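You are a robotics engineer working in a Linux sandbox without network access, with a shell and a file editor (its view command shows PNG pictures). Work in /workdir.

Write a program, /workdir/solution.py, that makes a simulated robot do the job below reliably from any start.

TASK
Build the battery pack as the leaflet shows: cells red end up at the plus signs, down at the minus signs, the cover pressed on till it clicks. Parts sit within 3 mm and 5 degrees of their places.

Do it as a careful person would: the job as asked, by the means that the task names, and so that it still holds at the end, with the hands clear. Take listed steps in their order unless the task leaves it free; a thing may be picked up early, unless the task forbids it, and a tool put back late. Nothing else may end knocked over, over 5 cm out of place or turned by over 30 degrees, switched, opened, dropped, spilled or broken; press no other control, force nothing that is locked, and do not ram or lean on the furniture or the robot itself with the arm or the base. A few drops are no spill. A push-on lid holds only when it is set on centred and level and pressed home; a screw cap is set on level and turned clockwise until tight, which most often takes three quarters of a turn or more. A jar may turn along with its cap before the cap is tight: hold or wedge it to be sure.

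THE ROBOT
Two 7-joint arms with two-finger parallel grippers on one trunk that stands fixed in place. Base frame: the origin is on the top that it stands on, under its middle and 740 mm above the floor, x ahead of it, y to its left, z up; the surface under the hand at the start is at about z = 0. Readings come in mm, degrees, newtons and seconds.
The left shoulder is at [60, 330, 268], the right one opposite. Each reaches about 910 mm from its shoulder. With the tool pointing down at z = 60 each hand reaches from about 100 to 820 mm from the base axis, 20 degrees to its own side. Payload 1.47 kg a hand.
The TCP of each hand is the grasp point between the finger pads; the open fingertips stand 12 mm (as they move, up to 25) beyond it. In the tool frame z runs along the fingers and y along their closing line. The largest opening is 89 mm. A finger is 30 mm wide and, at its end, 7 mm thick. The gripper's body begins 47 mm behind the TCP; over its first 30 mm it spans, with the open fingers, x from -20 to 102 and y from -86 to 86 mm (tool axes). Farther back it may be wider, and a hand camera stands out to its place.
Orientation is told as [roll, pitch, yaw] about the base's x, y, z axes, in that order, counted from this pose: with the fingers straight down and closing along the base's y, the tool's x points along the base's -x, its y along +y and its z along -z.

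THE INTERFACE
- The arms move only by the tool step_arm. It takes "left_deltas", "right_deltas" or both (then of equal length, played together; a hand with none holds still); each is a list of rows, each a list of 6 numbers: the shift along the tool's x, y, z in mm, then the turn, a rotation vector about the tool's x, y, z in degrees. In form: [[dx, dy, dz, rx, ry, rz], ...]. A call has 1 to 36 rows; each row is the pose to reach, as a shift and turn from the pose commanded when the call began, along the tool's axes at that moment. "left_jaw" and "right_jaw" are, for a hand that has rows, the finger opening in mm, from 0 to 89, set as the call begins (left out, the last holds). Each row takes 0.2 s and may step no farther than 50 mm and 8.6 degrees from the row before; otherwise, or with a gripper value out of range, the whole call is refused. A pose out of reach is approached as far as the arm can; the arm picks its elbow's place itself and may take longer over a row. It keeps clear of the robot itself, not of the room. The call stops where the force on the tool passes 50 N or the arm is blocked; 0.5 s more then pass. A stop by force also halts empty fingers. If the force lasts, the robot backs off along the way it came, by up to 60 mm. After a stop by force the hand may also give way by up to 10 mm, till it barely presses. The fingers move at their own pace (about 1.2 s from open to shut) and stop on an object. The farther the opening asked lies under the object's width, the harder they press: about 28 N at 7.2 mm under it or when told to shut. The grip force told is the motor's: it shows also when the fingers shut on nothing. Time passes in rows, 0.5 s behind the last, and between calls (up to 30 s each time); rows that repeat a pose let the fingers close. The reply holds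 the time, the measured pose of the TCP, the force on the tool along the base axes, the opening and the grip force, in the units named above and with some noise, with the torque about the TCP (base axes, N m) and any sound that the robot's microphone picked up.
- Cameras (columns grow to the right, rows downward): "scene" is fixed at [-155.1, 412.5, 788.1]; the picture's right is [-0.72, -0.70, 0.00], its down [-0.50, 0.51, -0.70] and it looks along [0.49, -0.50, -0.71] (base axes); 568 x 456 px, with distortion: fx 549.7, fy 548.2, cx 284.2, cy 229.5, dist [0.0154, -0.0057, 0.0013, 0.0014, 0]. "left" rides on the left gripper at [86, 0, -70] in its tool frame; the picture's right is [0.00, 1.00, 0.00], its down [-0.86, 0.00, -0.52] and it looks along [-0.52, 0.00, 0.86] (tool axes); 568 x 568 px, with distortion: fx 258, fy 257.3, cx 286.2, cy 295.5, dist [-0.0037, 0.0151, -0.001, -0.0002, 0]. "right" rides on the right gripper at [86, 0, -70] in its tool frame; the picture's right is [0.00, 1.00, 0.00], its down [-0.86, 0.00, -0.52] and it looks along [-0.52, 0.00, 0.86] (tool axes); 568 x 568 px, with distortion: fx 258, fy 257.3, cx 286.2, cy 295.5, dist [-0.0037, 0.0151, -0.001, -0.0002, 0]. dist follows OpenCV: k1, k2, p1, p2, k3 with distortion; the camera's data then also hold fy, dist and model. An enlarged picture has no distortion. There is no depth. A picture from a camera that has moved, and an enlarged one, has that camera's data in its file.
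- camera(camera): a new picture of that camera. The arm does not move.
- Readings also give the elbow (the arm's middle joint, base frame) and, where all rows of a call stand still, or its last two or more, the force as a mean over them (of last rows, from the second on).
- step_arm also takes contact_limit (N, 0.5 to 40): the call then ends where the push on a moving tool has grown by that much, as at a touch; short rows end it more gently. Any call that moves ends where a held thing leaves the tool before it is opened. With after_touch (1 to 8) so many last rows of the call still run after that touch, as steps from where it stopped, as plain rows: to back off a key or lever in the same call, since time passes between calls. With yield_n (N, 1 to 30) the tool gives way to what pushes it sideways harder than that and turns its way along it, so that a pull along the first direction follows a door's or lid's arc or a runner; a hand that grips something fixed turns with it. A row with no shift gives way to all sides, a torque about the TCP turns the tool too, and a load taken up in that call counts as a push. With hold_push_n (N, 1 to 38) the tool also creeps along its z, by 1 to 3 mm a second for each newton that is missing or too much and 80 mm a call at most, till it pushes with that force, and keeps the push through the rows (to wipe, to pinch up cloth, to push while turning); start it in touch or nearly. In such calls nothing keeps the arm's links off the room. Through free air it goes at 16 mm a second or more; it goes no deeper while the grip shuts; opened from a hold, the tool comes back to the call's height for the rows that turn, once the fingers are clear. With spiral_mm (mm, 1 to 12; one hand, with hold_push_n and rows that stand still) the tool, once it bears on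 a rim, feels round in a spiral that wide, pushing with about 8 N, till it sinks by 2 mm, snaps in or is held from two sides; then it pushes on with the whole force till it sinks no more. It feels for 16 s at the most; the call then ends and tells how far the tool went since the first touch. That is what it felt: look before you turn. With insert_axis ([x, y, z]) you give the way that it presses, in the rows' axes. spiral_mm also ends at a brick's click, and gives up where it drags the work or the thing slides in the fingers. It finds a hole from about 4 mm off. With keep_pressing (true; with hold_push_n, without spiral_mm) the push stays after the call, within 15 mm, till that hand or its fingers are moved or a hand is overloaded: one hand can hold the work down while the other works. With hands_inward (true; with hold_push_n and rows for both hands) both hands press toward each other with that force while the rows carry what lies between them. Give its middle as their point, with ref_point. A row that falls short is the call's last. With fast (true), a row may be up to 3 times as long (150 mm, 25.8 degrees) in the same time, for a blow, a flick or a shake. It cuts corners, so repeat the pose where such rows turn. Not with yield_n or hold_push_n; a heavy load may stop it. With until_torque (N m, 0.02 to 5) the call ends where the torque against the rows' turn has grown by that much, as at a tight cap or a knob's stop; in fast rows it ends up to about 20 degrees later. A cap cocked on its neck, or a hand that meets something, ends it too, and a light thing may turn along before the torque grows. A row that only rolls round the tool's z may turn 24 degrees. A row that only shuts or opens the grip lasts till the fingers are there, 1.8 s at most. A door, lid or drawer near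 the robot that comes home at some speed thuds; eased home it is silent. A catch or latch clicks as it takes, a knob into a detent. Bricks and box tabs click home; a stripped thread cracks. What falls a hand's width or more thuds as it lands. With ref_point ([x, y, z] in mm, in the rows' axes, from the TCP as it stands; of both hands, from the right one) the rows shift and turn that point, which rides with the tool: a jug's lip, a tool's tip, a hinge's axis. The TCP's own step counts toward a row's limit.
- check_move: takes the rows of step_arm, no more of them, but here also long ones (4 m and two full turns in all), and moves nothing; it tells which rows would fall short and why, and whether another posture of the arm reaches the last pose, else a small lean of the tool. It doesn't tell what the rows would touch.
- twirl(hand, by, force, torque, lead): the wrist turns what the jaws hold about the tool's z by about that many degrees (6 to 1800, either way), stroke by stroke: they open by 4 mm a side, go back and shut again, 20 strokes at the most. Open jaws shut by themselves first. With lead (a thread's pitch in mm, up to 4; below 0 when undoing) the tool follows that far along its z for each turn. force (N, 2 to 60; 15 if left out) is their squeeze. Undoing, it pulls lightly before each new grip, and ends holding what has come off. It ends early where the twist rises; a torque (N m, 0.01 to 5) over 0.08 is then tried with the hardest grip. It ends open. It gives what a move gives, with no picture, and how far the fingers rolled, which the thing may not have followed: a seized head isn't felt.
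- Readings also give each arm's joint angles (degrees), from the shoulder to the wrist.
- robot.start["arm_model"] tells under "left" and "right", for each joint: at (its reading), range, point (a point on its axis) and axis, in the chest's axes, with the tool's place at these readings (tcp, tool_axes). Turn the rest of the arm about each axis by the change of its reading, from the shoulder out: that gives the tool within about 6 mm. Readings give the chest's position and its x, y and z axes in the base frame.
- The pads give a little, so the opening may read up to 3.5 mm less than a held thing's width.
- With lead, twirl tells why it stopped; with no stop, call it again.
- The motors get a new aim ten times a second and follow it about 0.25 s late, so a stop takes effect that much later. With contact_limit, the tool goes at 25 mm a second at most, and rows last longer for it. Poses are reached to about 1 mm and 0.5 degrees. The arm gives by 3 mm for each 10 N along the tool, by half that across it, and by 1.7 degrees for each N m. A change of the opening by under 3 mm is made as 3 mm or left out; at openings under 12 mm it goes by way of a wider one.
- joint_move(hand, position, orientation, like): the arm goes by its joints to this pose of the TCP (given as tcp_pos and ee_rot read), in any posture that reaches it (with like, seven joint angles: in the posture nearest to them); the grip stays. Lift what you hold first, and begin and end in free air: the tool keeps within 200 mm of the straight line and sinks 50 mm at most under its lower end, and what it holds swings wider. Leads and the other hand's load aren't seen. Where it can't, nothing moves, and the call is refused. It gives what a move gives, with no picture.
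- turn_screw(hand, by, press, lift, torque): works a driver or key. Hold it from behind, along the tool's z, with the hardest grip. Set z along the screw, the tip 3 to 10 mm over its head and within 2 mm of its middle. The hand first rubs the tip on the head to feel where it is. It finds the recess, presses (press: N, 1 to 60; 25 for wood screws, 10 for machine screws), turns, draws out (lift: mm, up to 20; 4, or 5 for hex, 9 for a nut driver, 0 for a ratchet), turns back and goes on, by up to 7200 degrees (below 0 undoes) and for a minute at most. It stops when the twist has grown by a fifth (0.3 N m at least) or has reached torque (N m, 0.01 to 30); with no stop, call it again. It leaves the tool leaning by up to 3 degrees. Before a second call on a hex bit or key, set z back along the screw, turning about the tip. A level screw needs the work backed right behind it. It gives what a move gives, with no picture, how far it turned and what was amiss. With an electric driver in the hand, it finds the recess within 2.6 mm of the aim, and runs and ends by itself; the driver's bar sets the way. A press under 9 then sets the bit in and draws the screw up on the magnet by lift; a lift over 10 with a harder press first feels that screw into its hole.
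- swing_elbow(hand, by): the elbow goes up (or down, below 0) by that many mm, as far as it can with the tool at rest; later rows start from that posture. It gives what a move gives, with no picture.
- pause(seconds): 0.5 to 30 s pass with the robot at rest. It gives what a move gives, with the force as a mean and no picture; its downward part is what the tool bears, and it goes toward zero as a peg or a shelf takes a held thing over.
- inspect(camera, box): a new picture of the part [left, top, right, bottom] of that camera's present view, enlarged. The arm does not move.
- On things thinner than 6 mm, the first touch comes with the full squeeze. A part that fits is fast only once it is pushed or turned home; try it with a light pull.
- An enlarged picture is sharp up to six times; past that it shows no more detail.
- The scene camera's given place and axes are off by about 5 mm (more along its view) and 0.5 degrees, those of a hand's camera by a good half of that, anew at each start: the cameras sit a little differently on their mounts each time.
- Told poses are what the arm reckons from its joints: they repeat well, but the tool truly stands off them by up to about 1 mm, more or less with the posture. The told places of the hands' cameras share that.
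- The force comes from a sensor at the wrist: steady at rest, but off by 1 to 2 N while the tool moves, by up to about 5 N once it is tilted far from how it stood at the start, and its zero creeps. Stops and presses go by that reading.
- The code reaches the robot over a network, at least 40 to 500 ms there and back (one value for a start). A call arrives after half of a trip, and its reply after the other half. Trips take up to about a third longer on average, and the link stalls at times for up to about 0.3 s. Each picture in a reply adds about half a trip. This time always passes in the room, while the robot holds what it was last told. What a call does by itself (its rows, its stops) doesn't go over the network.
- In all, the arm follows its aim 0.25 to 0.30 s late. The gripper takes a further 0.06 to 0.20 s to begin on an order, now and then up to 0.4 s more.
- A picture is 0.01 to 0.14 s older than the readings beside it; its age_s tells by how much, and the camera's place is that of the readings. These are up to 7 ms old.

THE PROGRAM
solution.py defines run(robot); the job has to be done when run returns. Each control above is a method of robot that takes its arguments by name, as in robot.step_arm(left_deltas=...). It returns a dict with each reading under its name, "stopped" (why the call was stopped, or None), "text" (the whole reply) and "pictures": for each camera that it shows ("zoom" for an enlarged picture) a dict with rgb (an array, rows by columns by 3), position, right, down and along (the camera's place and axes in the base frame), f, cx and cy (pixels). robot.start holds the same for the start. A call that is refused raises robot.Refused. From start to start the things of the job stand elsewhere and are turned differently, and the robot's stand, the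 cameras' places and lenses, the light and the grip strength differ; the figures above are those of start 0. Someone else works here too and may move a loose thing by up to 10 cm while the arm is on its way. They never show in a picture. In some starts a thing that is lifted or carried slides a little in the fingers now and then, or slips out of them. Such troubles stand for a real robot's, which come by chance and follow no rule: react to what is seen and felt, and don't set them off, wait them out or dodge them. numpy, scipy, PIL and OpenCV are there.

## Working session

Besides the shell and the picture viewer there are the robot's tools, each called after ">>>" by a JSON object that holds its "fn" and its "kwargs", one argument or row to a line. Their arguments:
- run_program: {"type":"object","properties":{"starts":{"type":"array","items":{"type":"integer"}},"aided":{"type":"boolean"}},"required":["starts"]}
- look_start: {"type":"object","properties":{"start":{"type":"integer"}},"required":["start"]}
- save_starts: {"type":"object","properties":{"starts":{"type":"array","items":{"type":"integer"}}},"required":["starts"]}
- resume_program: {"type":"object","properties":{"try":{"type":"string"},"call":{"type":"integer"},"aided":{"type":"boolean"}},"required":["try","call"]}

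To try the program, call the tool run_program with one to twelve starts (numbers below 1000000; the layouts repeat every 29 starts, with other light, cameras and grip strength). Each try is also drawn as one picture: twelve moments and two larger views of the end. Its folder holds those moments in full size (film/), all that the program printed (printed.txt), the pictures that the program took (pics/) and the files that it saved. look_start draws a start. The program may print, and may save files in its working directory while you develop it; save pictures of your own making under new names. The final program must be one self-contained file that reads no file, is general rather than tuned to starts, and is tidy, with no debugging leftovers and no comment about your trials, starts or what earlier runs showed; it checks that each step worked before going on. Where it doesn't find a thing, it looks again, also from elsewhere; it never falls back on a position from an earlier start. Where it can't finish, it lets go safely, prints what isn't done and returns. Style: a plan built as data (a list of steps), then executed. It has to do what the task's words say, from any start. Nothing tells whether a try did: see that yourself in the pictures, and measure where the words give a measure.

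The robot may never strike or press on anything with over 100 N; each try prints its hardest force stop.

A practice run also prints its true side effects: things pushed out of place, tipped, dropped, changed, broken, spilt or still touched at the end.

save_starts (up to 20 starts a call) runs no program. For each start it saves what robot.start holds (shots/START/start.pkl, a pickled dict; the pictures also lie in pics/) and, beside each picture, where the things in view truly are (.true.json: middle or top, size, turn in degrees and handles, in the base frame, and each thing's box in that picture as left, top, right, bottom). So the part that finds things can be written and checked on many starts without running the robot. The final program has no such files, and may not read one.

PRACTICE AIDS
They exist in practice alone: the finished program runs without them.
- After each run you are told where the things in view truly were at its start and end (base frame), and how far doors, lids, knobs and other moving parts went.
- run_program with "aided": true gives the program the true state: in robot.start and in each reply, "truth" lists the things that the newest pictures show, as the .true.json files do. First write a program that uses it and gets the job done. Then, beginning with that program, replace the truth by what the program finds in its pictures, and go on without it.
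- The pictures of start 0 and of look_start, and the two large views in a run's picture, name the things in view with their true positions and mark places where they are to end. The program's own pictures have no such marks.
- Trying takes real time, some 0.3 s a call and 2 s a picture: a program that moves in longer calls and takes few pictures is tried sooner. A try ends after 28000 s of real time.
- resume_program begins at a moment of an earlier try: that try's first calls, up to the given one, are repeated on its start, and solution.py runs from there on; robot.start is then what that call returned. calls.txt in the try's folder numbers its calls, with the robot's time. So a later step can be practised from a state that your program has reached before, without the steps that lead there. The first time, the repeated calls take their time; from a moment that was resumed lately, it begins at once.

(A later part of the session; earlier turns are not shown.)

```bash
cd /workdir && cat src/c_housing.py src/d_parts.py
```

```text
# ---------------------------------------------------------------- the housing

# The housing's frame: the middle of its top face, x along it away from the red mark, y toward the slot.
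DECK_HEIGHT = 62.0
DECK = 134.0, 58.0
GRID_Y = -4.0
COLUMNS = (-42.0, -21.0, 0.0, 21.0, 42.0)
BORES = [(x, GRID_Y + y) for x in COLUMNS for y in (10.5, -10.5)]
BORE_RADIUS = 9.7
SLOT = 0.0, 21.0, 81.3, 5.2
RED_MARK = -59.5, -18.0, 8.0, 14.0


def housing_outline(eye, up):
    edges = [circle_edge([x, y, 0], BORE_RADIUS, "dark") for x, y in BORES]
    edges += rectangle_edges([*SLOT[:2], 0], *SLOT[2:], "dark")
    edges += rectangle_edges([*RED_MARK[:2], 0.35], *RED_MARK[2:], "red")
    return edges + [e for e in rectangle_edges([0, 0, 0], *DECK, "dark") if (eye - e.points[0]) @ e.out[0] < 0]


def spot_housing(view, near=None):
    """How surely a view shows the housing, sought everywhere or near a pose, and its rough pose."""
    pattern = paint(132, 57, 1, [(x, y, 2 * BORE_RADIUS, None, 0) for x, y in BORES] + [(*SLOT, 0), (*RED_MARK, 2)])
    layer = np.log(view.rgb[..., 0] + 15)
    if near is None:
        _, near = match_pattern(view, layer, pattern, spun(pose([320, 0, DECK_HEIGHT]), range(0, 360, 6)), 540, 3)[0]
    return match_pattern(view, layer, pattern, spun(near, range(-4, 5, 2)), 110, 1.5)[0]


def calibrate(views, guesses):
    """The camera's true pose on its mount and the housing's pose, from views round the housing."""
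    poses = [fit([v], housing_outline, g, (5, 5, 5, 1, 1, 3), (3, 2, 1, 0.7))[0] for v, g in zip(views, guesses)]
    matched = [match_edges(v, housing_outline, p, 0.7) for v, p in zip(views, poses)]
    start = mean_pose(guesses)

    def errors(x):
        where, correction = start @ from_row(x[:6]), from_row(x[6:12])
        parts = [misses(v, m, where, v.told @ correction @ from_row(play)) / 0.15
                 for v, m, play in zip(views, matched, x[12:].reshape(-1, 6))]
        return np.concatenate([np.arctan(np.concatenate(parts)), x / doubt])

    doubt = np.r_[50, 50, 0.2, 0.1, 0.1, 10, 4, 4, 4, 0.6, 0.6, 0.6, np.tile([0.2, 0.2, 0.2, 0.03, 0.03, 0.03], len(views))]
    x = least_squares(errors, first_calibration(views, poses, start), x_scale=np.minimum(doubt, 1)).x
    DBG('calib', x[6:12], (start @ from_row(x[:6]))[:3, 3], rotvec_of(start @ from_row(x[:6])), 'play', x[12:].reshape(-1, 6).std(axis=0), 'med', np.median(np.abs(errors(x))).round(2) * 0.15)
    return from_row(x[6:12]), start @ from_row(x[:6]), float(np.mean(np.abs(errors(x)) < 1))


def first_calibration(views, poses, start):
    """Unknowns for `calibrate` that already explain each view by itself."""
    plays = [to_row(inverse(v.told) @ start @ inverse(p) @ v.camera) for v, p in zip(views, poses)]
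    return np.concatenate([np.zeros(12), *plays])


# ---------------------------------------------------------------- the parts

# Each part's frame lies in its middle; once built in, its axes are the housing's.
# A cell's z points to its red end.
CELL_RADIUS, CELL_HALF, RED_BAND = 9.0, 32.5, 8.0


def cell_outline(eye, up):
    toward = unit(eye * [1, 1, 0])
    cosine = min(CELL_RADIUS / max(np.hypot(*eye[:2]), 1e-3), 1.0)
    shoulder = CELL_HALF - 0.5
    band = CELL_HALF - RED_BAND
    edges = []
    for z, tone, disc in ((shoulder, "red", 4.75), (-CELL_HALF, "green", 7.3)):
        rim = circle_edge([0, 0, z], CELL_RADIUS, tone, 40)
        near = rim.out @ toward > cosine
        if eye[2] / z > 1:
            edges.append(some_of(rim, ~near))
            if abs(unit(eye - z * EZ)[2]) > 0.4:
                edges.append(inside_out(circle_edge([0, 0, z], disc, tone, 12)))
        else:
            edges.append(some_of(rim._replace(out=np.tile(np.sign(z) * EZ, (40, 1))), near))
    if cosine < 0.5:
        seam = circle_edge([0, 0, band], CELL_RADIUS, "red", 24)
        edges.append(some_of(seam._replace(out=np.tile(-EZ, (24, 1))), seam.out @ toward > cosine + 0.2))
        for side in (1, -1):
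            out = cosine * toward + side * np.sqrt(1 - cosine ** 2) * np.cross(EZ, toward)
            edges += [line_edge(CELL_RADIUS * out + low * EZ, CELL_RADIUS * out + high * EZ, out, tone, 3)
                      for low, high, tone in ((-CELL_HALF, band, "green"), (band, shoulder, "red"))]
    return edges


def box_outline(size, tone, eye, up):
    """The edges round a box's shape, and those round its upper face, which is the best lit."""
    half, edges = np.array(size) / 2, []
    faces = sorted((sign * axis for axis in np.eye(3) for sign in (1, -1)), key=lambda face: -face @ up)
    for face, other in itertools.permutations(faces, 2):
        if face @ other == 0 and (eye - half * face) @ face > 0:
            hidden = (eye - half * other) @ other <= 0
            if hidden or face is faces[0] and face @ up > 0.85:
                middle, along = half * (face + other), half * np.cross(face, other)
                edges.append(line_edge(middle - along, middle + along, other + hidden * face, tone))
    return edges


def board_outline(eye, up):
    edges = box_outline(BOARD.size, "blue", eye, up)
    if unit(eye)[1] < -0.25:
        pads = [edge for k in range(-2, 3) for edge in rectangle_edges([12.15 * k, 20, 2], 8.3, 13.2, "blue", 4)]
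        edges += [carry_edge(pose(rotation=turn(90 * EX)), inside_out(some_of(edge, slice(1, None, 2)))) for edge in pads]
    return edges


def cover_outline(eye, up):
    return box_outline(COVER.size, "red", eye, up)


SPACER_HOLES = np.array([[x, y - GRID_Y, 4.5] for x, y in BORES])


def spacer_outline(eye, up):
    holes = [inside_out(circle_edge(hole, BORE_RADIUS, "white")) for hole in SPACER_HOLES]
    return holes + rectangle_edges([0, 0, 4.5], *SPACER.size[:2], "white")


PLATE_PADS = (-10.5, 0, 39.6, 33.4), (32.2, 0, 39.6, 33.4)
PLATE_PLUS = -44.4, 0, 16.7, 32.8
PLATE_CROSS = (-44.4, 0, 9, 3), (-44.4, 0, 3, 9)


def plate_outline(eye, up):
    edges = box_outline(PLATE.size, "yellow", eye, up)
    for (x, y, length, width), tone in zip((*PLATE_PADS, PLATE_PLUS), ("white", "white", "red")):
        edges += rectangle_edges([x, y, 2], length, width, tone)
    return edges


def board_mark(view, where):
    """Above 0 if the pads show where this pose has them, below 0 if they are missing there."""
    facing = -unit(carry(inverse(where), view.eye))[1]
    warmth = np.log((view.rgb[..., 0] + 10) / (view.rgb[..., 2] + 10))
    pads, beside = (carry(where, lattice([-x, x], [-2], [17, 20, 23])) for x in (24.3, 34))
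    seen = view.shows(pads) & view.shows(beside) & (facing > 0.18)
    return facing * np.mean(seen * np.clip((view.read(warmth, pads) - view.read(warmth, beside)) / 0.6 - 1, -1, 1))


def cover_mark(view, where):
    """Above 0 if a smooth face shows where this pose has the top, or inner walls where it has the opening."""
    facing = unit(carry(inverse(where), view.eye))[2]
    face = carry(where, lattice(range(-62, 63, 4), range(-24, 25, 4), [np.copysign(16.5, facing)])).reshape(32, 13, 3)
    hidden = ~view.shows(face) | (view.read(view.mask("red"), face) < 0.9)
    if abs(facing) < 0.4 or hidden.mean() > 0.6:
        return 0.0
    shade = np.ma.array(np.log(view.read(view.rgb[..., 0], face) + 10), mask=hidden)
    step = max(np.abs(np.ma.median(lines[2:] - lines[:-2], axis=1)).max() for lines in (shade, shade.T))
    return facing * max(1 - (step / 0.24) ** 2, -4)


def cell_likeness(view, centres, axes):
    """How well the colours fit cells at these places, 0 to 1; an upright cell's foot may be hidden."""
    red, green = view.mask("red"), view.mask("green")
    plain = 1 - np.maximum(red, green)
    sight = view.eye - centres
    toward = unit(sight - (sight * axes).sum(axis=1, keepdims=True) * axes)
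    basis = np.stack([toward, np.cross(axes, toward), axes], axis=1)

    def share(layer, points):
        return view.read(layer, centres[:, None] + np.asarray(points, float) @ basis).mean(axis=1)

    def flank(zs):
        return [[CELL_RADIUS * np.cos(a), CELL_RADIUS * np.sin(a), z] for a in (-0.9, 0, 0.9) for z in zs]

    up = axes[0, 2]
    if abs(up) < 1:
        halo = np.r_[lattice([0], [-11.5, 11.5], range(-27, 28, 18)), lattice([0], [-4, 4], [-40, 40])]
        return share(green, flank(range(-29, 21, 8))) ** 2 * share(red, flank([27.5])) * share(plain, halo)
    top = up * CELL_HALF * EZ
    halo = np.r_[lattice([0], [-11.5, 11.5], [0, 15 * up]), 11.5 * ring(12)[3:10] + top]
    if up > 0:
        cap = share(red, np.r_[7.3 * ring(10) + top, flank([28])]) * share(plain, 2 * ring(6) + top)
    else:
        cap = share(green, np.r_[8.3 * ring(6) + top, flank([-30, -27, -24])]) * share(plain, 4.5 * ring(6) + top)
    return (0.4 + 0.6 * share(green, flank(up * np.array([-10, 0, 9, 18])))) * cap * share(plain, halo)


def guess_cells(view):
    """Rough middles and axes of cells, from one view."""
    def seeds(mask, z):
        if not len(rows):
            return np.zeros((0, 3))
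        points = np.unique(np.round(view.on_level(np.c_[columns, rows], z) / 2), axis=0) * 2
        return points[on_bench(points)]

    red, green = view.mask("red"), view.mask("green")
    per_mm = view.focal / max(view.eye[2] - 40, 50)
    near_green = ndimage.distance_transform_edt(green == 0) < 14 * per_mm
    near_red = ndimage.distance_transform_edt(red == 0) < 7 * per_mm
    trials = [(seeds(near_red & near_green, 74) - CELL_HALF * EZ, EZ),
              (seeds(near_green & (green == 0), 74) - CELL_HALF * EZ, -EZ)]
    for height, slope in ((14, 0), (60, 0), (44, 0.7), (14, -0.7)):
        bands = seeds(near_green & (red > 0), height)
        for axis in unit(ring(48) + slope * EZ):
            likely = view.read(green, bands - 28 * axis) * view.read(green, bands - 50 * axis) > 0.5
            trials.append((bands[likely] - 28 * axis, axis))
    rated = []
    for centres, axis in trials:
        if len(centres):
            likeness = cell_likeness(view, centres, np.tile(axis, (len(centres), 1)))
            rated += [(likeness[k], centres[k], axis) for k in np.nonzero(likeness > 0.25)[0]]
    guesses = []
    for _, centre, axis in best_first(rated):
        if all(np.linalg.norm(centre - c) > 14 or axis @ a < 0.8 for c, a in guesses):
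            guesses.append((centre, axis))
    return guesses


def settle_cell(views, eye, centre, axis):
    """Moves a guess made from one eye to where all the views agree best; gives its rating too."""
    def best_of(centres, axes):
        seen = [np.where(v.shows(centres), cell_likeness(v, centres, axes), 0.2) for v in views]
        rating = np.mean(np.sqrt(seen), axis=0) ** 2 * (centres[:, 2] - 30 * np.abs(axes[:, 2]) > -1)
        best = np.argmax(rating)
        return rating[best], centres[best], axes[best]

    scatter = np.random.default_rng(0).normal(size=(2, 150, 3)) * np.linspace(0, 1, 150)[:, None]
    sight = unit(eye - centre)
    rating, centre, axis = best_of(centre + np.outer(np.arange(-36, 37, 2), sight), np.tile(axis, (37, 1)))
    for spread in (4, 3, 2, 1.5):
        if rating > 0.12:
            axes = unit(axis + scatter[1] * spread / 20 * (abs(axis[2]) < 1))
            rating, centre, axis = best_of(centre + scatter[0] * spread, axes)
    return rating, pose(centre, frame(axis, EZ + 0.001 * EX))


def spot_cells(part, views, thorough):
    """Rough poses of the cells in these views, standing, leaning or lying."""
    settled = [settle_cell(views, view.eye, *guess) for view in views for guess in guess_cells(view)]
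    claimed = [np.zeros_like(view.free) for view in views]
    cells = []
    for rating, where in best_first(settled):
        core = carry(where, np.outer([-28, -14, 0, 14, 28], EZ))
        if rating > 0.25 and np.mean([v.read(layer, core) for v, layer in zip(views, claimed)]) < 0.5:
            DBG('   cell', round(rating, 2), where[:3, 3], where[:3, 2])
            cells.append(where)
            for view, layer in zip(views, claimed):
                view.fill(layer, carry(where, part.points), 1)
    return cells


WAYS = ring(24)[:, :2]
FLIPS = [pose(rotation=turn(180 * axis)) for axis in (np.zeros(3), EX, EY, EZ)]


def blobs(view, colour, least):
    """How far each blob of a colour that spans `least` mm or more reaches along the WAYS, in pixels."""
    mask = cv2.morphologyEx(view.mask(colour).astype(np.uint8), cv2.MORPH_OPEN, np.ones((2, 2), np.uint8))
    mask = cv2.morphologyEx(mask, cv2.MORPH_CLOSE, np.ones((9, 9), np.uint8))
    extents = []
    for contour in cv2.findContours(mask, cv2.RETR_EXTERNAL, cv2.CHAIN_APPROX_SIMPLE)[0]:
        spread = view.on_level(contour[:, 0], 30)
        if least < np.linalg.norm(np.ptp(spread, axis=0)) < 5 * least and on_bench(spread.mean(axis=0)):
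            extents.append(((contour[:, 0] - 1) @ WAYS.T).max(axis=0) + 0.5)
    return extents


def spot_shape(views, corners, colour, rests, sway=8.0):
    """Rough poses of a convex shape of one colour, from the outlines of its blobs in two views."""
    rotations = np.array([turn(yaw * EZ) @ rest for rest in rests for yaw in range(-180, 0, 10)])
    seen = [(view, extent) for view in views for extent in blobs(view, colour, 0.6 * np.ptp(corners[:, 0]))]
    found = []
    for pair in itertools.combinations(seen, 2):
        heights = np.arange(0, 120, 4)
        tracks = [np.concatenate([v.on_level(2 * extent @ WAYS / len(WAYS), z) for z in heights]) for v, extent in pair]
        misfit = np.linalg.norm(tracks[0] - tracks[1], axis=1)
        if pair[0][0] is pair[1][0] or misfit.min() > 20:
            continue

        def gaps(where):
            return np.concatenate([(extent - (v.project(carry(where, corners)) @ WAYS.T).max(axis=0))
                                   * np.linalg.norm(v.eye - where[:3, 3]) / v.focal for v, extent in pair])

        start = min((pose(tracks[0][np.argmin(misfit)], r) for r in rotations), key=lambda p: np.abs(gaps(p)).sum())
        row = least_squares(lambda r: np.r_[gaps(start @ from_row(r)), r[3:] / (sway, sway, 8)], np.zeros(6),
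                            loss="soft_l1", max_nfev=20).x
        found.append((np.abs(gaps(start @ from_row(row))).mean(), start @ from_row(row)))
    return [where for error, where in sorted(found, key=lambda entry: entry[0])[:3] if error < 5]


def planes_before(view, sloping):
    """Planes in which the top of a flat part may lie."""
    middle = view.on_level(view.size / 2, 45)[0]
    slopes = [tilt * way for tilt, count in ((22, 7), (42, 12), (60, 15)) for way in ring(count) if sloping]
    for normal in [EZ] + [turn(slope) @ EZ for slope in slopes]:
        for offset in (view.eye - middle) @ normal - 90 * 1.11 ** np.arange(15):
            if abs(offset) < 60 + 90 * np.hypot(*normal[:2]):
                yield pose(middle + offset * normal, frame(normal, EX))


def match_holes(view, planes, reach=190, step=2):
    """For each plane and turn, how well the spacer's holes show at best, and at which pose."""
    def gathered(layers, offsets, border):
        size, corners = len(layers[0]) - 2 * border, np.round(offsets[:, :2] / step + border).astype(int)
        return sum(layer[i:i + size, j:j + size] for layer, (i, j) in zip(layers, corners)) / len(layers)

    shade = cv2.GaussianBlur(np.log(view.tone("white") + 25), (0, 0), 0.8)
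    ways, cross = ring(12).astype(np.float32), cv2.getStructuringElement(cv2.MORPH_CROSS, (3, 3))
    for plane in planes:
        slope = np.array(np.gradient(view.on_plane(shade, plane, reach, step)))
        slope /= np.hypot(*slope) + 0.02
        rims = [cv2.dilate(np.maximum(x * slope[0] + y * slope[1], 0) ** 2, cross) for x, y, _ in ways]
        holes = cv2.dilate(gathered(rims, 9 * ways, 5), None)
        for rotation in (turn(yaw * EZ) for yaw in range(0, 180, 6)):
            _, likeness, _, peak = cv2.minMaxLoc(gathered([holes] * 10, SPACER_HOLES @ rotation.T, 22))
            yield likeness, plane @ pose([*(step * (np.array(peak[::-1]) + 5 + 22) - reach), 0], rotation)


def match_pads(view, planes):
    """For each plane and turn, how well the contact plate's pads show at best, and at which pose."""
    pattern = paint(134, 42, 0.3, [(0, 0, *PLATE.size[:2], 0)] + [(*patch, 1) for patch in PLATE_PADS + PLATE_CROSS])
    planes = [turned for plane in planes for turned in spun(plane, range(0, 360, 9))]
    return match_pattern(view, np.log(view.tone("white") + 25), pattern, planes, 210, 3)


def spot_flat(match, part, views, thorough):
    """Rough poses of a flat part, from the look of its top."""
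    def fitted(view, guess):
        where, share = fit([view], part.outline, guess, (15, 15, 15, 10, 10, 5), (4, 3, 2, 1.2, 0.8))
        return share, where

    found = []
    for sloping, view in itertools.product(sorted({False, thorough}), views):
        if sloping and any(share > 0.7 for share, _ in found):
            break
        tops = []
        for _, top in best_first(match(view, planes_before(view, sloping)))[:200]:
            if len(tops) < 10 and on_bench(top[:3, 3]) and all((apart(top, other) > 15).any() for other in tops):
                tops.append(top)
        for _, where in best_first(fitted(view, backed(top, part.size[2] / 2)) for top in tops)[:1]:
            found.append(best_first(fitted(view, where @ pose(slip)) for slip in part.slips)[0])
    return [where for share, where in found if share > 0.4]


def spot_board(part, views, thorough):
    """Of a standing board, often only the top edge looks blue; only its pads tell which way round it is."""
    corners = box_corners(part.size)
    standing = [where for depth in (0, 0.4, 0.75) for where in spot_shape(
        views, corners * [1, 1, depth] + (1 - depth) * corners[-1] * EZ, "blue", [np.eye(3)], 0.2)]
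    fallen = spot_shape(views, corners, "blue", [turn(tilt * EX) for tilt in (0, 45, 90, 135)] + [turn(90 * EY)])
    return standing + [where @ flip for where in fallen for flip in FLIPS]


def spot_cover(part, views, thorough):
    return [where for tilt in (0, 90) for where in spot_shape(views, box_corners(part.size), "red", [turn(tilt * EX)])]


def box_corners(size):
    return lattice(*[(-s / 2, s / 2) for s in size])


def box_points(size, centre=(0, 0, 0), spacing=6.0):
    """Points all over a box's faces."""
    points = lattice(*[np.linspace(-s / 2, s / 2, int(s / spacing) + 2) for s in size])
    return points[(np.abs(points) >= np.array(size) / 2).any(axis=1)] + centre


@dataclasses.dataclass(eq=False)
class Part:
    """A kind of part."""

    name: str
    size: np.ndarray
    outline: callable
    spot: callable
    bite: float                 # how deep the fingers take it
    entry: float                # how far above its seat it first meets its guides
    fall: float                 # how far it may slide home by itself
    mark: callable = None       # tells which way round it is where its outline does not
    spins: tuple = (0,)         # the turns about z that leave it the same
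    slips: tuple = (0 * EX,)    # the shifts that leave it looking much the same
    points: np.ndarray = None   # points all over its surface

    def __post_init__(self):
        self.size = np.array(self.size, float)
        self.points = box_points(self.size) if self.points is None else self.points


CELL = Part("cell", (18, 18, 65), cell_outline, spot_cells, bite=12, entry=44, fall=30, spins=range(0, 360, 15),
            points=np.concatenate([CELL_RADIUS * ring(12) + z * EZ for z in np.linspace(-CELL_HALF, CELL_HALF, 11)]))
BOARD = Part("circuit board", (80, 4, 55), board_outline, spot_board, bite=14, entry=35, fall=26, mark=board_mark)
SPACER = Part("spacer", (110, 44, 9), spacer_outline, functools.partial(spot_flat, match_holes),
              bite=8, entry=21, fall=19, spins=(0, 180), slips=np.outer([0, -21, 21, -42, 42], EX))
PLATE = Part("contact plate", (128, 36, 4), plate_outline, functools.partial(spot_flat, match_pads),
             bite=8.5, entry=8, fall=5)
COVER = Part("cover", (134, 58, 33), cover_outline, spot_cover, bite=22, entry=25, fall=0, mark=cover_mark,
             spins=(0, 180))


def refine(part, views, guess):
    """Fits a part lying level, as guessed, and sloping or leaning either way; gives the best rating and pose."""
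    across = unit(np.cross(EZ, guess[:3, np.argmax(part.size)]))
    starts = [(levelled(guess, 20), 0.2)]
    if across.any():
        starts += [(turned_about(guess, guess[:3, 3], slope * across), 4) for slope in (0, 9, -9)]
    else:
        top = guess[:3, 3] + part.size.max() / 2 * EZ
        starts += [(turned_about(guess, top, lean), 9) for lean in np.r_[15 * ring(5), 30 * ring(10)]]
    best = 0.0, guess
    for start, tilt in starts:
        if best[0] > 0.9 - 0.03 * tilt:
            break
        where, share = fit(views, part.outline, start, (4, 4, 4, tilt, tilt, 3), (4, 2.5, 1.5), pose(start[:3, 3]))
        shares = [fit([view], part.outline, where, (1.2, 1.2, 1.2, 0.2, 0.2, 0.2), (3, 1.5, 0.8))[1]
                  for view in views if share > 0.15 and view.shows(where[None, :3, 3])[0]]
        rating = np.mean(shares + sorted(shares)[-2:]) - 0.015 * tilt if len(shares) > 1 else 0
        if rating > best[0]:
            best = rating, where
    DBG('   fit', part.name, round(best[0], 2), best[1][:3, 3], rotvec_of(best[1]))
    return best


def find(part, views, thorough):
    """The poses at which at least two of these views show a part of this kind; the surest come first."""
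    fitted = best_first(refine(part, views, guess) for guess in part.spot(part, views, thorough))
    return [where for rating, where in fitted if rating > {CELL: 0.25, BOARD: 0.45}.get(part, 0.55)]


def way_round(part, views, where):
    """The half turn after which the part's marks are where the views show them, and whether that is sure."""
    if part.mark is None:
        return FLIPS[0], True
    evidence, flip = best_first((round(sum(part.mark(v, where @ flip) for v in views), 2), flip) for flip in FLIPS)[0]
    DBG('   mark', part.name, evidence, rotvec_of(flip))
    return flip, evidence > 0.2
```

```bash
cd /workdir && cat src/f_room.py src/h_grips.py; cat dev/logtail.py; cat dev/build.sh
```

```text
# ---------------------------------------------------------------- room for the hands

BLOCKED = 400.0


def finger_reach(opening):
    """How far the fingertips stand beyond the TCP."""
    return float(np.interp(opening, [0, 18, 30, 45, 60, 75, 89], [24.3, 25.3, 25.1, 23.8, 21.0, 17.3, 12.4]))


def gripper_boxes(opening):
    """Opposite corners of the boxes that hold one half of the gripper, from its tip back to the wrist."""
    half, tip = opening / 2, finger_reach(opening)
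    return np.array([[[-15, half, tip - 20], [15, half + 7.5, tip]],
                     [[-16, half, tip - 40], [16, half + 11, tip - 20]],
                     [[-18, half, tip - 52], [18, half + 24, tip - 40]],
                     [[-20, half, -47], [20, half + 38, tip - 52]],
                     [[-22, 0, -77], [22, max(half + 42, 66), -47]],
                     [[0, 0, -130], [104, 48, -58]],
                     [[-42, 0, -260], [42, 68, -77]]], float)


def gripper_corners(opening):
    return [lattice(*box.T) * [1, side, 1] for box in gripper_boxes(opening) for side in (1, -1)]


def gripper_points(opening):
    return np.concatenate([box_points(np.ptp(c, axis=0), c.mean(axis=0), 12) for c in gripper_corners(opening)])


def clearance(tool, opening, points):
    """The least distance from the gripper to the points; below 0 where they lie inside it."""
    local = carry(inverse(tool), points)[:, None]
    local[..., 1] = np.abs(local[..., 1])
    boxes = gripper_boxes(opening)
    gaps = np.maximum(boxes[:, 0] - local, local - boxes[:, 1])
    return float((np.linalg.norm(np.maximum(gaps, 0), axis=2) + np.minimum(gaps.max(axis=2), 0)).min())


def crowding(room):
    """The cost of having only so many mm of room."""
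    return 8 * max(5 - room, 0) + BLOCKED * (room < 0.5)


# In the housing's frame: its deck and pins; its body and jig; the slope behind it where the leaflet stands.
DECK_POINTS = np.concatenate([box_points((*DECK, 0))[::2]] + [box_points((3, 3, 28), (x, GRID_Y, 14)) for x in (-60, 60)])
JIG_POINTS = np.concatenate([box_points((134, 66, 24), (0, 4, -18), 8), box_points((178, 76, 12), (0, 0, -37), 8),
                             box_points((220, 130, 0), (0, 0, -48))[::2]])
LEAFLET_POINTS = lattice(range(-300, 301, 20), [185], range(0, 200, 10)) @ [[1, 0, 0], [0, 1, 0], [0, 0.7, 1]]

Thing = namedtuple("Thing", "part where")


class Bench:
    """What is known of the things: `loose` in the base frame, `built` in the housing's."""

    def __init__(self, housing, shoulders):
        self.housing, self.loose, self.built = housing, [], []
        self.failed_picks, self.failed_drags = [], []
        self.way_known = {}
        self.columns = np.concatenate([(63 if z < 20 else 52) * ring(36) + [x, y, z]
                                       for x, y, _ in shoulders for z in range(10, 200, 20)])

    def loose_of(self, part):
        return [thing for thing in self.loose if thing.part is part]

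    def filled(self, seat):
        return any(thing.where is seat for thing in self.built)

    def forget(self, thing):
        self.loose = [other for other in self.loose if other is not thing]

    def at_housing(self, point):
        return (np.abs(carry(inverse(self.housing), point)[:2]) < (90, 60)).all()

    def on_leaflet(self, point):
        x, y, _ = carry(inverse(self.housing), point)
        return abs(x) < 300 and y > 175

    def free_spot(self):
        """The spot between the robot and the housing that is farthest from the loose things."""
        def room(spot):
            return min([np.linalg.norm(where[:3, 3] - spot) for _, where in self.loose] + [200 - abs(spot[1]) / 10])

        return max(lattice([self.housing[0, 3] - 140], range(-120, 121, 20), [0]), key=room)

    def pack_points(self):
        points = np.concatenate([DECK_POINTS] + [carry(where, part.points) for part, where in self.built])
        return points[points[:, 2] >= 0]

    def in_sight(self, edge, eye, level, owner=None):
        """What is left of an edge above a level, and with the other built-in parts in the way."""
        rays = edge.points + unit(eye - edge.points) * np.arange(2, 40, 3)[:, None, None]
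        keep = edge.points[:, 2] > level
        for thing in self.built:
            if thing is not owner:
                keep &= (np.abs(carry(inverse(thing.where), rays)) > thing.part.size / 2).any(axis=2).all(axis=0)
        return some_of(edge, keep)

    def top_outline(self, thing, eye, up):
        """The visible edges round the top of a seated part, in the housing's frame."""
        part, seat = thing
        return [self.in_sight(carry_edge(seat, edge), eye, seat[2, 3] + part.size[2] / 2 - 5, thing)
                for edge in part.outline(carry(inverse(seat), eye), up @ seat[:3, :3])]

    def outline(self, eye, up):
        """The visible edges of the pack as far as it is built."""
        return ([self.in_sight(edge, eye, -1) for edge in housing_outline(eye, up)]
                + [edge for thing in self.built for edge in self.top_outline(thing, eye, up)])

    def highest(self):
        return max((carry(where, part.points)[:, 2].max() for part, where in self.loose), default=0)

    def obstacles(self, wanted):
        """Points on all but the wanted thing, in groups, each with how sure its place is."""
        groups = [(1, carry(thing.where, thing.part.points)) for thing in self.loose if thing is not wanted]
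        return groups + [(1, carry(self.housing, self.pack_points())), (1, carry(self.housing, JIG_POINTS)),
                         (1, self.columns), (0.15, carry(self.housing, LEAFLET_POINTS))]

    def hindrance(self, tool, opening, wanted):
        """The cost of bringing the gripper down to this pose, past all but the wanted thing."""
        cost = 0.0
        for weight, points in self.obstacles(wanted):
            near = points[np.linalg.norm(points - tool[:3, 3], axis=1) < 220]
            if len(near):
                cost += weight * crowding(min(clearance(p, opening, near) for p in (tool, backed(tool, 30))))
        return cost


# ---------------------------------------------------------------- choosing grips

HANDOVER_COST = 150.0
RELEASE_GAP = 6.0
DRAG = 30.0
MEETING_PLACE = np.array([320.0, 0.0, 215.0])

Pick = namedtuple("Pick", "arm thing grip opening")
Seating = namedtuple("Seating", "seat release")


def cheapest(options, price):
    """The least cost and its outcome; options are (cost so far, option) and `price` tells the rest."""
    best = np.inf, None
    for cost, option in sorted(options, key=lambda entry: entry[0]):
        if cost + 9 >= best[0]:
            break
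        rest, outcome = price(option)
        if cost + rest < best[0]:
            best = cost + rest, outcome
    return best


def grips(part, leans):
    """The ways to hold a part, each with a cost for being off its middle or aslant."""
    axes = [sign * axis for axis in np.eye(3) for sign in (1, -1)]
    for approach in axes:
        end_on = part is CELL and approach[2] != 0
        for closing in ring(24) if end_on else [axis for axis in axes if axis @ approach == 0]:
            across = np.cross(closing, approach)
            length, width, depth = part.size if end_on else np.abs([across, closing, approach]) @ part.size
            if width > 82:
                continue
            offsets = [0] if end_on else [0, -10, 10] if length < 30 else length * np.array([0, -0.2, 0.2, -0.38, 0.38])
            bites = sorted({min(part.bite + 4 * (width > 60), depth + overlap) for overlap in (-0.7, 4.5)})
            for offset, lean, bite in itertools.product(offsets, leans, bites):
                cost = 60 * abs(offset) / length + 0.3 * abs(lean) + 40 * (width > 60) + 8 * (bites[-1] - bite)
                pinch = (bite - depth / 2) * approach + offset * across
                rotation = np.stack([across, closing, approach], axis=1) @ turn(lean * EY)
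                for heel in (0, lean / 4) if end_on and lean else (-lean / 3,):
                    tool = pose(pinch - rotation @ [heel, 0, finger_reach(width)], rotation)
                    yield cost, Grip(part, tool, width, bite - depth)


def resemblance(tool, failed):
    """The cost of bringing the fingers down much as on a try that failed."""
    along, across, _ = np.abs(carry(inverse(failed), tool[:3, 3]))
    alike = along < 60 and across < 6 and abs(tool[:3, 1] @ failed[:3, 1]) > 0.9
    return alike * (0.5 + 0.25 * (along < 6)) * BLOCKED


class Planner:
    """Finds the easiest way to bring one part from the bench to its seat."""

    def __init__(self, rig, bench, part, seat):
        self.rig, self.bench, self.part, self.seat = rig, bench, part, seat
        self.pack = bench.pack_points()

    def handovers(self, grip):
        """How often a part held so must at least change hands before it can be put in from above."""
        upturn = angle_between((self.seat @ grip.tool)[:3, 2], -EZ)
        return int(upturn > 38) + int(upturn > 125)

    def seating(self, arm, grip):
        """How to turn the part at its seat, and how far above it the fingers have to let go."""
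        def fits(seat, lift):
            tool = shifted(seat @ grip.tool, (lift + 0.8) * EZ)
            return all(clearance(tool, grip.width + gap, self.pack) > 1.6 for gap in (0, RELEASE_GAP))

        def price(seat):
            low, high = min(2.0, self.part.fall), self.part.fall
            if not fits(seat, high + 1.5):
                return np.inf, None
            while high - low > 0.5:
                middle = (low + high) / 2
                low, high = (low, middle) if fits(seat, middle) else (middle, high)
            return 0.5 * high + arm.awkwardness(arm.housing @ seat @ grip.tool), Seating(seat, high)

        if self.handovers(grip):
            return np.inf, None
        seats = [self.seat @ pose(rotation=turn(spin * EZ)) for spin in self.part.spins]
        return cheapest([(arm.off_work_yaw(arm.housing @ seat @ grip.tool) / 10, seat) for seat in seats], price)

    def handover(self, giver, grip, most):
        """Where to hold the part out, and how the other hand takes it."""
        taker, giving = self.rig.other(giver), carry(grip.tool, gripper_points(grip.width + RELEASE_GAP))

        def price(new):
            a, b = grip.tool[:3, 2], new.tool[:3, 2]
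            where = pose(MEETING_PLACE, frame(-EZ, -giver.side * EY) @ frame(a + b, a - b).T)
            opening = min(new.width + 16, 89)
            cost = taker.awkwardness(where @ new.tool) + giver.awkwardness(where @ grip.tool)
            room = clearance(new.tool, opening, giving) if cost < np.inf else 0
            if room < 3:
                return np.inf, None
            cost += crowding(room - 3) + taker.off_work_yaw(where @ new.tool) / 20 + self.onward(taker, new, most - 1)
            return cost - HANDOVER_COST * self.handovers(new), Pick(taker, Thing(self.part, where), new, opening)

        return cheapest([(cost + HANDOVER_COST * (1 + self.handovers(new)), new) for cost, new in grips(self.part, [0])
                         if self.handovers(new) < most and 35 < angle_between(grip.tool[:3, 2], new.tool[:3, 2]) < 125], price)

    def onward(self, arm, grip, most=2):
        """The cost from this grip to the seat."""
        cost = self.seating(arm, grip)[0]
        for allowed in range(1, most + 1):
            if cost == np.inf:
                cost = self.handover(arm, grip, allowed)[0]
        return cost

    def hands_for(self, tool):
        """The hands that may go to a pose, each with a cost for leaving its own side and its usual turn."""
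        for arm in self.rig.arms:
            trespass = max(arm.side * (self.bench.housing[1, 3] - tool[1, 3]), 0)
            if trespass < 170:
                yield trespass / 3 + arm.off_work_yaw(tool) / 10, arm

    def pick(self, things):
        """Which of the things to pick up, with which hand and how; None if the fingers have no room."""
        def price(option):
            arm, thing, grip = option
            tool = thing.where @ grip.tool
            cost = arm.awkwardness(tool) + sum(resemblance(tool, failed) for failed in self.bench.failed_picks)
            if cost >= BLOCKED:
                return np.inf, None
            cost += min(arm.awkwardness(at_height(tool, 190)), 50)
            openings = [(0, min(grip.width + 16, 89)), (10, grip.width + 7)]
            hindrance, opening = cheapest(openings, lambda width: (self.bench.hindrance(tool, width, thing), width))
            return cost + hindrance if hindrance < BLOCKED else np.inf, Pick(arm, thing, grip, opening)

        options = []
        for thing, (cost, grip) in itertools.product(things, grips(self.part, np.arange(-30, 31, 7.5))):
            tool = thing.where @ grip.tool
            if tool[2, 2] < -0.75:
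                cost += angle_between(tool[:3, 2], -EZ) + HANDOVER_COST * self.handovers(grip)
                options += [(cost + extra, (arm, thing, grip)) for extra, arm in self.hands_for(tool)]
        for _ in range(12):
            cost, pick = cheapest(options, price)
            if pick is None:
                break
            if self.onward(pick.arm, pick.grip) < np.inf:
                DBG('  pick', round(cost), pick.arm.name, pick.thing.where[:3, 3], 'tool', (pick.thing.where @ pick.grip.tool)[:3, 3], *np.round(np.hstack(yaw_and_lean(pick.thing.where @ pick.grip.tool))), 'open', pick.opening)
                return pick
            options = [entry for entry in options if entry[1][0] is not pick.arm or entry[1][2] is not pick.grip]
        return None

    def drag(self, thing):
        """A hand, where its shut fingers bear on a thing, and the shift that draws the thing into the open."""
        points = carry(thing.where, thing.part.points)
        others = np.concatenate([group for _, group in self.bench.obstacles(thing)])
        others = cKDTree(others[others[:, 2] > points[:, 2].min() + 4][:, :2])
        top = np.r_[thing.where[:2, 3], points[np.linalg.norm(points - thing.where[:3, 3], axis=1) < 30, 2].max()]

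        def price(option):
            arm, tool, _ = option
            return arm.awkwardness(tool) + self.bench.hindrance(tool, 0, thing), option

        options = []
        for way in ring(8) @ turn(-heading(thing.where[:3, np.argmax(thing.part.size)]) * EZ):
            cost = 5 * np.maximum(40 - others.query((points + DRAG * way)[:, :2])[0], 0).mean()
            cost += 100 * sum(max(way @ failed, 0) for failed in self.bench.failed_drags)
            cost += 30 * abs(way @ thing.where[:3, np.argmax(thing.part.size)])
            for spin, lean in itertools.product((0, 90, 180, 270), (0, -25, 25)):
                tool = backed(tool_pose(top, heading(way) + spin, (0, lean, 0)), finger_reach(0))
                options += [(cost + extra + abs(lean) + spin % 180 / 3, (arm, tool, DRAG * way))
                            for extra, arm in self.hands_for(tool)]
        _, choice = cheapest(options, price)
        if choice is None:
            raise Trouble(f"no hand can reach the {self.part.name}")
        return choice




class _Log:
    def __init__(s, robot):
        s._r = robot; s.start = robot.start; s.Refused = robot.Refused; s.log = [('start', {}, s._strip(robot.start))]
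    def _strip(s, r):
        r = dict(r)
        r['pictures'] = {k: {**p, 'rgb': cv2.imencode('.png', np.asarray(p['rgb']))[1]} for k, p in r.get('pictures', {}).items()}
        return r
    def __getattr__(s, n):
        def f(**k):
            import time; t0 = time.time(); c0 = time.process_time()
            try: r = getattr(s._r, n)(**k)
            except s._r.Refused as e:
                print('REFUSED', n, e); raise
            s.log.append((n, k, {**s._strip(r), 'real': (t0, time.time(), c0)})); return r
        return f
_run = run
_print = print
def run(robot):
    import pickle, traceback
    global print
    np.set_printoptions(precision=2, suppress=True, linewidth=170)
    L = _Log(robot)
    lines = []
    def print(*a):
        lines.append(f"[{len(L.log)-1} {next(r['time_s'] for _,_,r in L.log[::-1] if 'time_s' in r):.0f}s] " + ' '.join(str(x) for x in a))
    globals()['DBG'] = print
    views = {}; states = {}
    look = Arm.look_at
    def look_at(arm, points):
        v = look(arm, points); views[len(L.log) - 1] = (arm.correction, np.packbits(v.free > 0), arm.housing, arm.grip and (arm.grip.part.name, arm.grip.tool), arm.tool_at(v)); return v
    Arm.look_at = look_at
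    build = Job.build_in
    def build_in(job, part, seat):
        b = job.bench; T = lambda ts: [(t.part.name, t.where) for t in ts]
        states[len(L.log) - 1] = dict(housing=b.housing, loose=T(b.loose), built=T(b.built), arms=[(a.correction, a.housing, a.mounts[-12:]) for a in job.rig.arms])
        return build(job, part, seat)
    Job.build_in = build_in
    try: _run(L)
    except Exception: lines.append(traceback.format_exc())
    pickle.dump(L.log, open('log.pkl', 'wb'))
    pickle.dump((views, states), open('aux.pkl', 'wb'))
    open('log.txt', 'w').write('\n'.join(lines) + '\n')
    _print('\n'.join(lines[-1:])[:100])
#!/bin/bash
# build.sh [extra.py]  -> dev build with logging
cd /workdir; cat src/*.py $1 dev/logtail.py > solution.py; python3 -c "import ast;ast.parse(open('solution.py').read())"
```

```bash
cd /workdir && cat src/g_arm.py
```

```text
# ---------------------------------------------------------------- the arms

LENS = np.array([86.0, 0.0, -70.0])
ROW_MM, ROW_DEGREES, ROWS_A_CALL = 45.0, 8.0, 35
FREE_HEIGHT = 108.0

# How far a forearm may stray beyond its room to the side; a wall stands close by on the right.
LEEWAY = {"left": 400.0, "right": 8.0}

# A hold on a part: the tool's pose in the part's frame, the width between the fingers,
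# and how far they reach past it.
Grip = namedtuple("Grip", "part tool width overlap")


class Lost(Trouble):
    """A part is not where it should be; it was last near this place."""

    def __init__(self, why, place):
        super().__init__(why)
        self.place = place


class Rig:
    """The robot and its newest readings."""

    def __init__(self, robot):
        self.robot, self.readings = robot, dict(robot.start)
        self.left, self.right = Arm(self, "left", 1), Arm(self, "right", -1)
        self.arms = self.left, self.right
        self.sounds, self.free_height = [], FREE_HEIGHT

    def call(self, control, **arguments):
        try:
            reply = getattr(self.robot, control)(**arguments)
        except self.robot.Refused as refusal:
            raise Trouble(f"{control} was refused: {refusal}") from refusal
        self.readings.update(reply)
        if reply.get("heard"):
            self.sounds.append(str(reply["heard"]))
        if reply.get("heard") or 'as was asked' not in (reply.get("stopped") or 'as was asked'): DBG('  !', reply.get("heard"), str(reply.get("stopped"))[:160])
        return reply

    def other(self, arm):
        return self.right if arm is self.left else self.left


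class Linkage:
    """The geometry of one arm."""

    def __init__(self, readings, name, side):
        self.name, self.side = name, side
        self.model = {key: np.array(value, float) for key, value in readings["arm_model"][name].items()}
        self.chest = pose(readings["chest position"], np.array(readings["chest axes"]).T)
        self.flange = pose(self.model["tcp"], self.model["tool_axes"].T)
        self.shoulder = carry(self.chest, self.model["point"][0])
        self.work_yaw, self.side_room = 90.0 * side, side * self.shoulder[1] + 95

    def chain(self, joints):
        """The tool's pose, and a point and the direction of each joint's axis."""
        link, points, axes = self.chest, [], []
        for angle, point, axis in zip(joints - self.model["at"], self.model["point"], self.model["axis"]):
            points.append(carry(link, point))
            axes.append(link[:3, :3] @ axis)
            rotation = turn(angle * axis)
            link = link @ pose(point - rotation @ point, rotation)
        return link @ self.flange, np.array(points), np.array(axes)

    def solve(self, joints, target, free=np.ones(7), rounds=25):
        """The joint angles that reach the pose with the least motion of the free joints, or None."""
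        for _ in range(rounds):
            tool, points, axes = self.chain(joints)
            error = np.r_[(target - tool)[:3, 3] / 300, cv2.Rodrigues(target[:3, :3] @ tool[:3, :3].T)[0][:, 0]]
            if np.linalg.norm(error) < 0.005:
                return joints
            slope = np.c_[np.cross(axes, tool[:3, 3] - points) / 300, axes].T * free
            change = np.degrees(slope.T @ np.linalg.solve(slope @ slope.T + 1e-5 * np.eye(6), error))
            joints = joints + change * min(1, 25 / np.abs(change).max())
        return None

    def postures(self, target, swings, flipped=False):
        """Joint angles that reach the pose, one set for each swing of the third joint that allows it."""
        for swing in swings:
            roll = self.side * self.twist(target)
            wrist = [180, -50, roll + 180] if flipped else [0, 60, roll]
            seed = np.array([-self.side * self.bearing(target) - swing, -20, swing, 130, *wrist], float)
            joints = self.solve(seed, target, np.arange(7) != 2)
            if joints is not None:
                joints[[0, 4, 6]] = wrap(joints[[0, 4, 6]])
                if self.slack(joints) > 2:
                    yield joints

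    def slack(self, joints):
        """How many degrees are left to the nearest end of a joint's range."""
        return np.minimum(joints - self.model["range"][:, 0], self.model["range"][:, 1] - joints).min()

    def follow(self, joints, poses):
        """The joint angles on the way through the poses, as far as the arm gets."""
        for target in poses:
            joints = self.solve(joints, target, rounds=6)
            if joints is None:
                return
            yield joints

    def overhang(self, joints):
        """How far the forearm stands out beyond its room; folded to its stop, the elbow may swing anywhere."""
        _, points, axes = self.chain(joints)
        folded = joints[3] > self.model["range"][3, 1] - 1.5
        return self.side * points[3, 1] + 62 * max(axes[3, 1], 0) + 250 * folded - self.side_room

    def comfort(self, joints):
        """Above 0 with the joints within their ranges and the elbow high, off the trunk and within its room."""
        elbow = self.chain(joints)[1][3]
        return min(8 * (self.slack(joints) - 3), 85 - abs(joints[2]), elbow[2] - 330, np.hypot(*elbow[:2]) - 190,
                   -self.overhang(joints))

    def margin(self, joints, poses):
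        """The least comfort on the way through the poses."""
        comforts = [self.comfort(passed) for passed in self.follow(joints, poses)]
        return min(comforts) if len(comforts) == len(poses) else -1000.0

    def awkwardness(self, tool):
        """The cost of reaching a pose; infinite where the arm cannot."""
        twist = abs(self.twist(tool))
        if twist > 165 or self.radius(backed(tool, 110)) < 140 + 20 * np.sin(np.radians(twist)):
            return np.inf
        tips = carry(tool, np.concatenate(gripper_corners(20)[:2]))
        if np.linalg.norm(tips - np.clip(tips, [*self.shoulder[:2], 57], self.shoulder), axis=1).min() < 86:
            return np.inf
        best = np.inf
        for cost, swings, flipped in ((0, (0, 30, -30, 60), False), (45, (30, -30, 60), True)):
            for joints in self.postures(tool, swings, flipped):
                if self.comfort(joints) > 0:
                    best = min(best, cost + 2 * max(24 - self.comfort(joints), 0))
                if best <= cost:
                    return best + max(twist - 130, 0)
        return best + max(twist - 130, 0)

    def radius(self, p):
        return np.hypot(*(p[:3, 3] - self.shoulder)[:2])

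    def bearing(self, p):
        return heading(p[:3, 3] - self.shoulder)

    def twist(self, p):
        """Roughly the wrist's roll away from the middle of its range."""
        return wrap(yaw_and_lean(p)[0] - self.bearing(p) - 180)

    def off_work_yaw(self, p):
        return abs(wrap(heading(p[:, 1]) - 90 - self.work_yaw))

    def route(self, start, end, row_mm=ROW_MM):
        """Poses that ease from start to end round the shoulder, turning the way that the wrist allows."""
        ends = np.array([[self.radius(p), self.bearing(p), p[2, 3], self.twist(p) + self.bearing(p) + 180,
                          *yaw_and_lean(p)[1]] for p in (start, end)])
        change = ends[1] - ends[0]
        if abs(wrap(change[3])) < 10:
            change[3] = wrap(change[3])
        length = np.linalg.norm(change[:3] * [1, np.radians(ends[:, 0].max()), 1])
        count = int(np.ceil(max(length / row_mm, np.linalg.norm(change[3:] * [1, 1.2, 1.2, 1]) / ROW_DEGREES)))
        speeds = np.r_[0.5, np.ones(count - 1), 0.5] if length > 20 else np.ones(max(count, 1))
        stations = ends[0] + np.outer(np.cumsum(speeds) / speeds.sum(), change)
        return [tool_pose([*(self.shoulder + radius * turn(bearing * EZ)[:, 0])[:2], z], yaw, lean)
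                for radius, bearing, z, yaw, *lean in stations]

    def path(self, *poses):
        return [p for start, end in zip(poses, poses[1:]) if apart(start, end).max() > 0.05
                for p in self.route(start, end)] + [poses[-1]]


class Arm(Linkage):
    """One arm with its gripper and camera.

    `aim` is the pose last commanded, and `housing` the housing's pose as this arm reckons it.
    """

    def __init__(self, rig, name, side):
        super().__init__(rig.readings, name, side)
        self.rig = rig
        self.aim, self.grip, self.housing = self.measured, None, None
        self.correction = np.eye(4)
        self.lens = View(rig.readings["pictures"][name])
        self.mounts = [inverse(self.aim) @ self.lens.told]

    def reading(self, what):
        return np.array(self.rig.readings[f"{self.name}_{what}"], float)

    @property
    def measured(self):
        rotation = Rotation.from_euler("xyz", self.reading("ee_rot"), degrees=True).as_matrix()
        return pose(self.reading("tcp_pos"), rotation @ POINT_DOWN)

    @property
    def opening(self):
        return float(self.reading("grip_width"))

    @property
    def load(self):
        """The pose of the held part."""
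        return self.measured @ inverse(self.grip.tool)

    # -- moving

    def step(self, poses, jaw=None, **options):
        """One call of step_arm through these poses; tells why it stopped, if it did."""
        options[f"{self.name}_deltas"] = [to_row(inverse(self.aim) @ p).tolist() for p in poses]
        if jaw is not None:
            options[f"{self.name}_jaw"] = float(np.clip(jaw, 0, 89))
        stopped = self.rig.call("step_arm", **options)["stopped"]
        error = to_row(inverse(poses[-1]) @ self.measured)
        self.aim = poses[-1] @ from_row(np.where(np.abs(error) > [1.2, 1.2, 1.2, 0.6, 0.6, 0.6], 1, 0.3) * error)
        self.check_grip()
        return stopped

    def check_grip(self):
        if self.grip and self.opening < max(self.grip.width - 4.5, 1.5):
            name = self.grip.part.name
            self.let_go(8)
            raise Lost(f"the {name} is not between the fingers", self.measured[:3, 3])

    def keep_elbow_in(self, poses):
        """Swings the elbow a little if these poses would take it too far out."""
        def worst(joints):
            return max(map(self.overhang, self.follow(joints, poses)), default=0)

        now = self.reading("joint angles")
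        limit = max(LEEWAY[self.name], self.overhang(now) + 1)
        if worst(now) > limit:
            joints = min(self.postures(self.aim, now[2] + np.arange(-24, 25, 8), now[5] < 0), key=worst, default=now)
            DBG('  swing', self.name, now.round(), joints.round(), worst(now), worst(joints))
            if worst(joints) > limit or not self.take_posture(self.aim, joints):
                raise Trouble(f"the {self.name} elbow has no room for that move")

    def play(self, poses, jaw=None, **options):
        """Goes through any number of poses; tells why it stopped, if it did."""
        while poses:
            count = 1
            while count < min(len(poses), ROWS_A_CALL) and apart(self.aim, poses[count])[1] < 165:
                count += 1
            self.keep_elbow_in(poses[:count])
            stopped = self.step(poses[:count], jaw, **options)
            if stopped:
                return stopped
            poses, jaw = poses[count:], None
        return None

    def move(self, *targets, jaw=None):
        """Moves through free air."""
        for _ in range(2):
            stopped = self.play(self.path(self.aim, *targets), jaw)
            if stopped:
                raise Trouble(f"the {self.name} arm was {stopped}")
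            short = apart(targets[-1], self.measured)
            if (short < (5, 3)).all():
                return
            if (short > (25, 10)).any():
                break
            targets, jaw = targets[-1:], None
        raise Trouble(f"the {self.name} arm fell short of its aim")

    def feel(self, target, limit, row_mm=5.0):
        """Moves slowly until the push has grown by the limit; tells whether it touched something."""
        return bool(self.play(self.route(self.aim, target, row_mm), contact_limit=limit))

    def lowest(self, tool):
        """The height of the lowest point of the gripper and its load."""
        points = gripper_corners(self.opening)
        if self.grip:
            points.append(carry(inverse(self.grip.tool), self.grip.part.points))
        return carry(tool, np.concatenate(points))[:, 2].min()

    def raised(self, tool, height):
        return shifted(tool, max(height - self.lowest(tool), 0) * EZ)

    def aloft(self, tool, extra=0.0):
        """The pose, raised as far as needed to clear everything on the bench."""
        return self.raised(tool, self.rig.free_height + extra)

    def travel(self, target, jaw=None, then=None):
        """Goes up, across and down to a pose, in a posture that also suits the pose to come `then`."""
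        if jaw is not None and self.lowest(self.aim) < self.rig.free_height - 15:
            self.move(self.aloft(self.aim))
        way = [self.aloft(target), target]
        self.change_posture(way if then is None else [*way, then, self.aloft(then, 50)])
        if jaw is not None and abs(jaw - self.opening) > 5 and apart(self.aim, way[0])[0] < 100:
            self.set_jaw(jaw)
        self.move(self.aloft(self.aim), *way, jaw=jaw)

    def change_posture(self, ahead):
        """Takes another posture, here or above the coming poses, if the present one does not suit them.

        A wrist is only flipped high up in front of the shoulder.
        """
        now = self.reading("joint angles")
        margin = self.margin(now, self.path(self.aim, self.aloft(self.aim), *ahead))
        best, choice = min(margin, 40) - 45 * (now[5] < 0) + 2, None
        here, high = self.aloft(self.aim, 30), tool_pose(self.shoulder + [290, -40 * self.side, 20], 180 - 45 * self.side)
        for flipped in (False, True):
            legs = [(here, here), (self.aloft(self.aim, 55), self.aloft(ahead[0], 55))]
            for start, end in legs if flipped == (now[5] < 0) else [(high, high)]:
                if best > (16 if start is here else 0):
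                    break
                poses = self.path(end, *ahead)
                for joints in self.postures(end, range(-60, 76, 15), flipped):
                    merit = min(self.margin(joints, poses), 40) - 45 * flipped - abs(joints[2]) / 15
                    if merit > best:
                        best, choice = merit, (start, end, joints)
        if margin < 0 or choice: DBG('  posture', self.name, round(margin), '->', round(best), now.round(), choice and choice[2].round(), choice and choice[0] is not choice[1] and 'far')
        if choice:
            self.move(self.aloft(self.aim), choice[0])
            self.take_posture(*choice[1:])

    def take_posture(self, target, joints):
        """Goes to a pose by the joints; tells whether there was a way."""
        angles = Rotation.from_matrix(target[:3, :3] @ POINT_DOWN).as_euler("xyz", degrees=True)
        try:
            stopped = self.rig.call("joint_move", hand=self.name, position=target[:3, 3].tolist(),
                                    orientation=angles.tolist(), like=joints.tolist())["stopped"]
        except Trouble:
            return False
        self.aim = self.measured
        self.check_grip()
        if stopped:
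            raise Trouble(f"the {self.name} arm was {stopped}")
        return True

    def set_jaw(self, opening):
        self.step([self.aim], opening)

    def let_go(self, gap):
        self.grip = None
        self.set_jaw(self.opening + gap)

    # -- looking

    def tool_at(self, view):
        """The tool's pose when the picture was taken."""
        return view.told @ inverse(mean_pose(self.mounts[-12:]))

    def look_past_load(self, points):
        view = self.look_at(points)
        if self.grip:
            view.fill(view.free, carry(self.load, self.grip.part.points * 1.1), 0)
        return view

    def look_at(self, points):
        """An enlarged picture that holds these points, with the fingers marked as hiding what is behind."""
        pixels = self.lens.project(points, self.measured @ self.mounts[-1] @ self.correction)
        limit = self.lens.size
        pixels = np.clip(pixels, 0, limit)
        size = int(np.clip(np.ptp(pixels, axis=0).max(), 96, limit.min()))
        left, top = np.clip((pixels.min(axis=0) + pixels.max(axis=0) - size) / 2, 0, limit - size).astype(int).tolist()
        reply = self.rig.call("inspect", camera=self.name, box=[left, top, left + size, top + size])
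        view = View(reply["pictures"]["zoom"], self.correction)
        self.mounts.append(inverse(self.measured) @ view.told)
        for arm in self.rig.arms:
            for corners in carry(arm.measured, gripper_corners(arm.opening)[:8]):
                if carry(inverse(view.camera), corners)[:, 2].min() > 10:
                    view.fill(view.free, corners, 0)
        return view


def vantage(point, height, yaw, slant=0.0):
    """The upright tool pose whose camera sees the point from this height, `slant` off the vertical."""
    tool = tool_pose((0, 0, 0), yaw)
    eye = point + height * (EZ + np.tan(np.radians(slant)) * tool[:3, 0])
    return shifted(tool, eye - tool[:3, :3] @ LENS)


def box_round(where, half_sizes):
    return carry(where, lattice(*[(-h, h) for h in half_sizes]))
```

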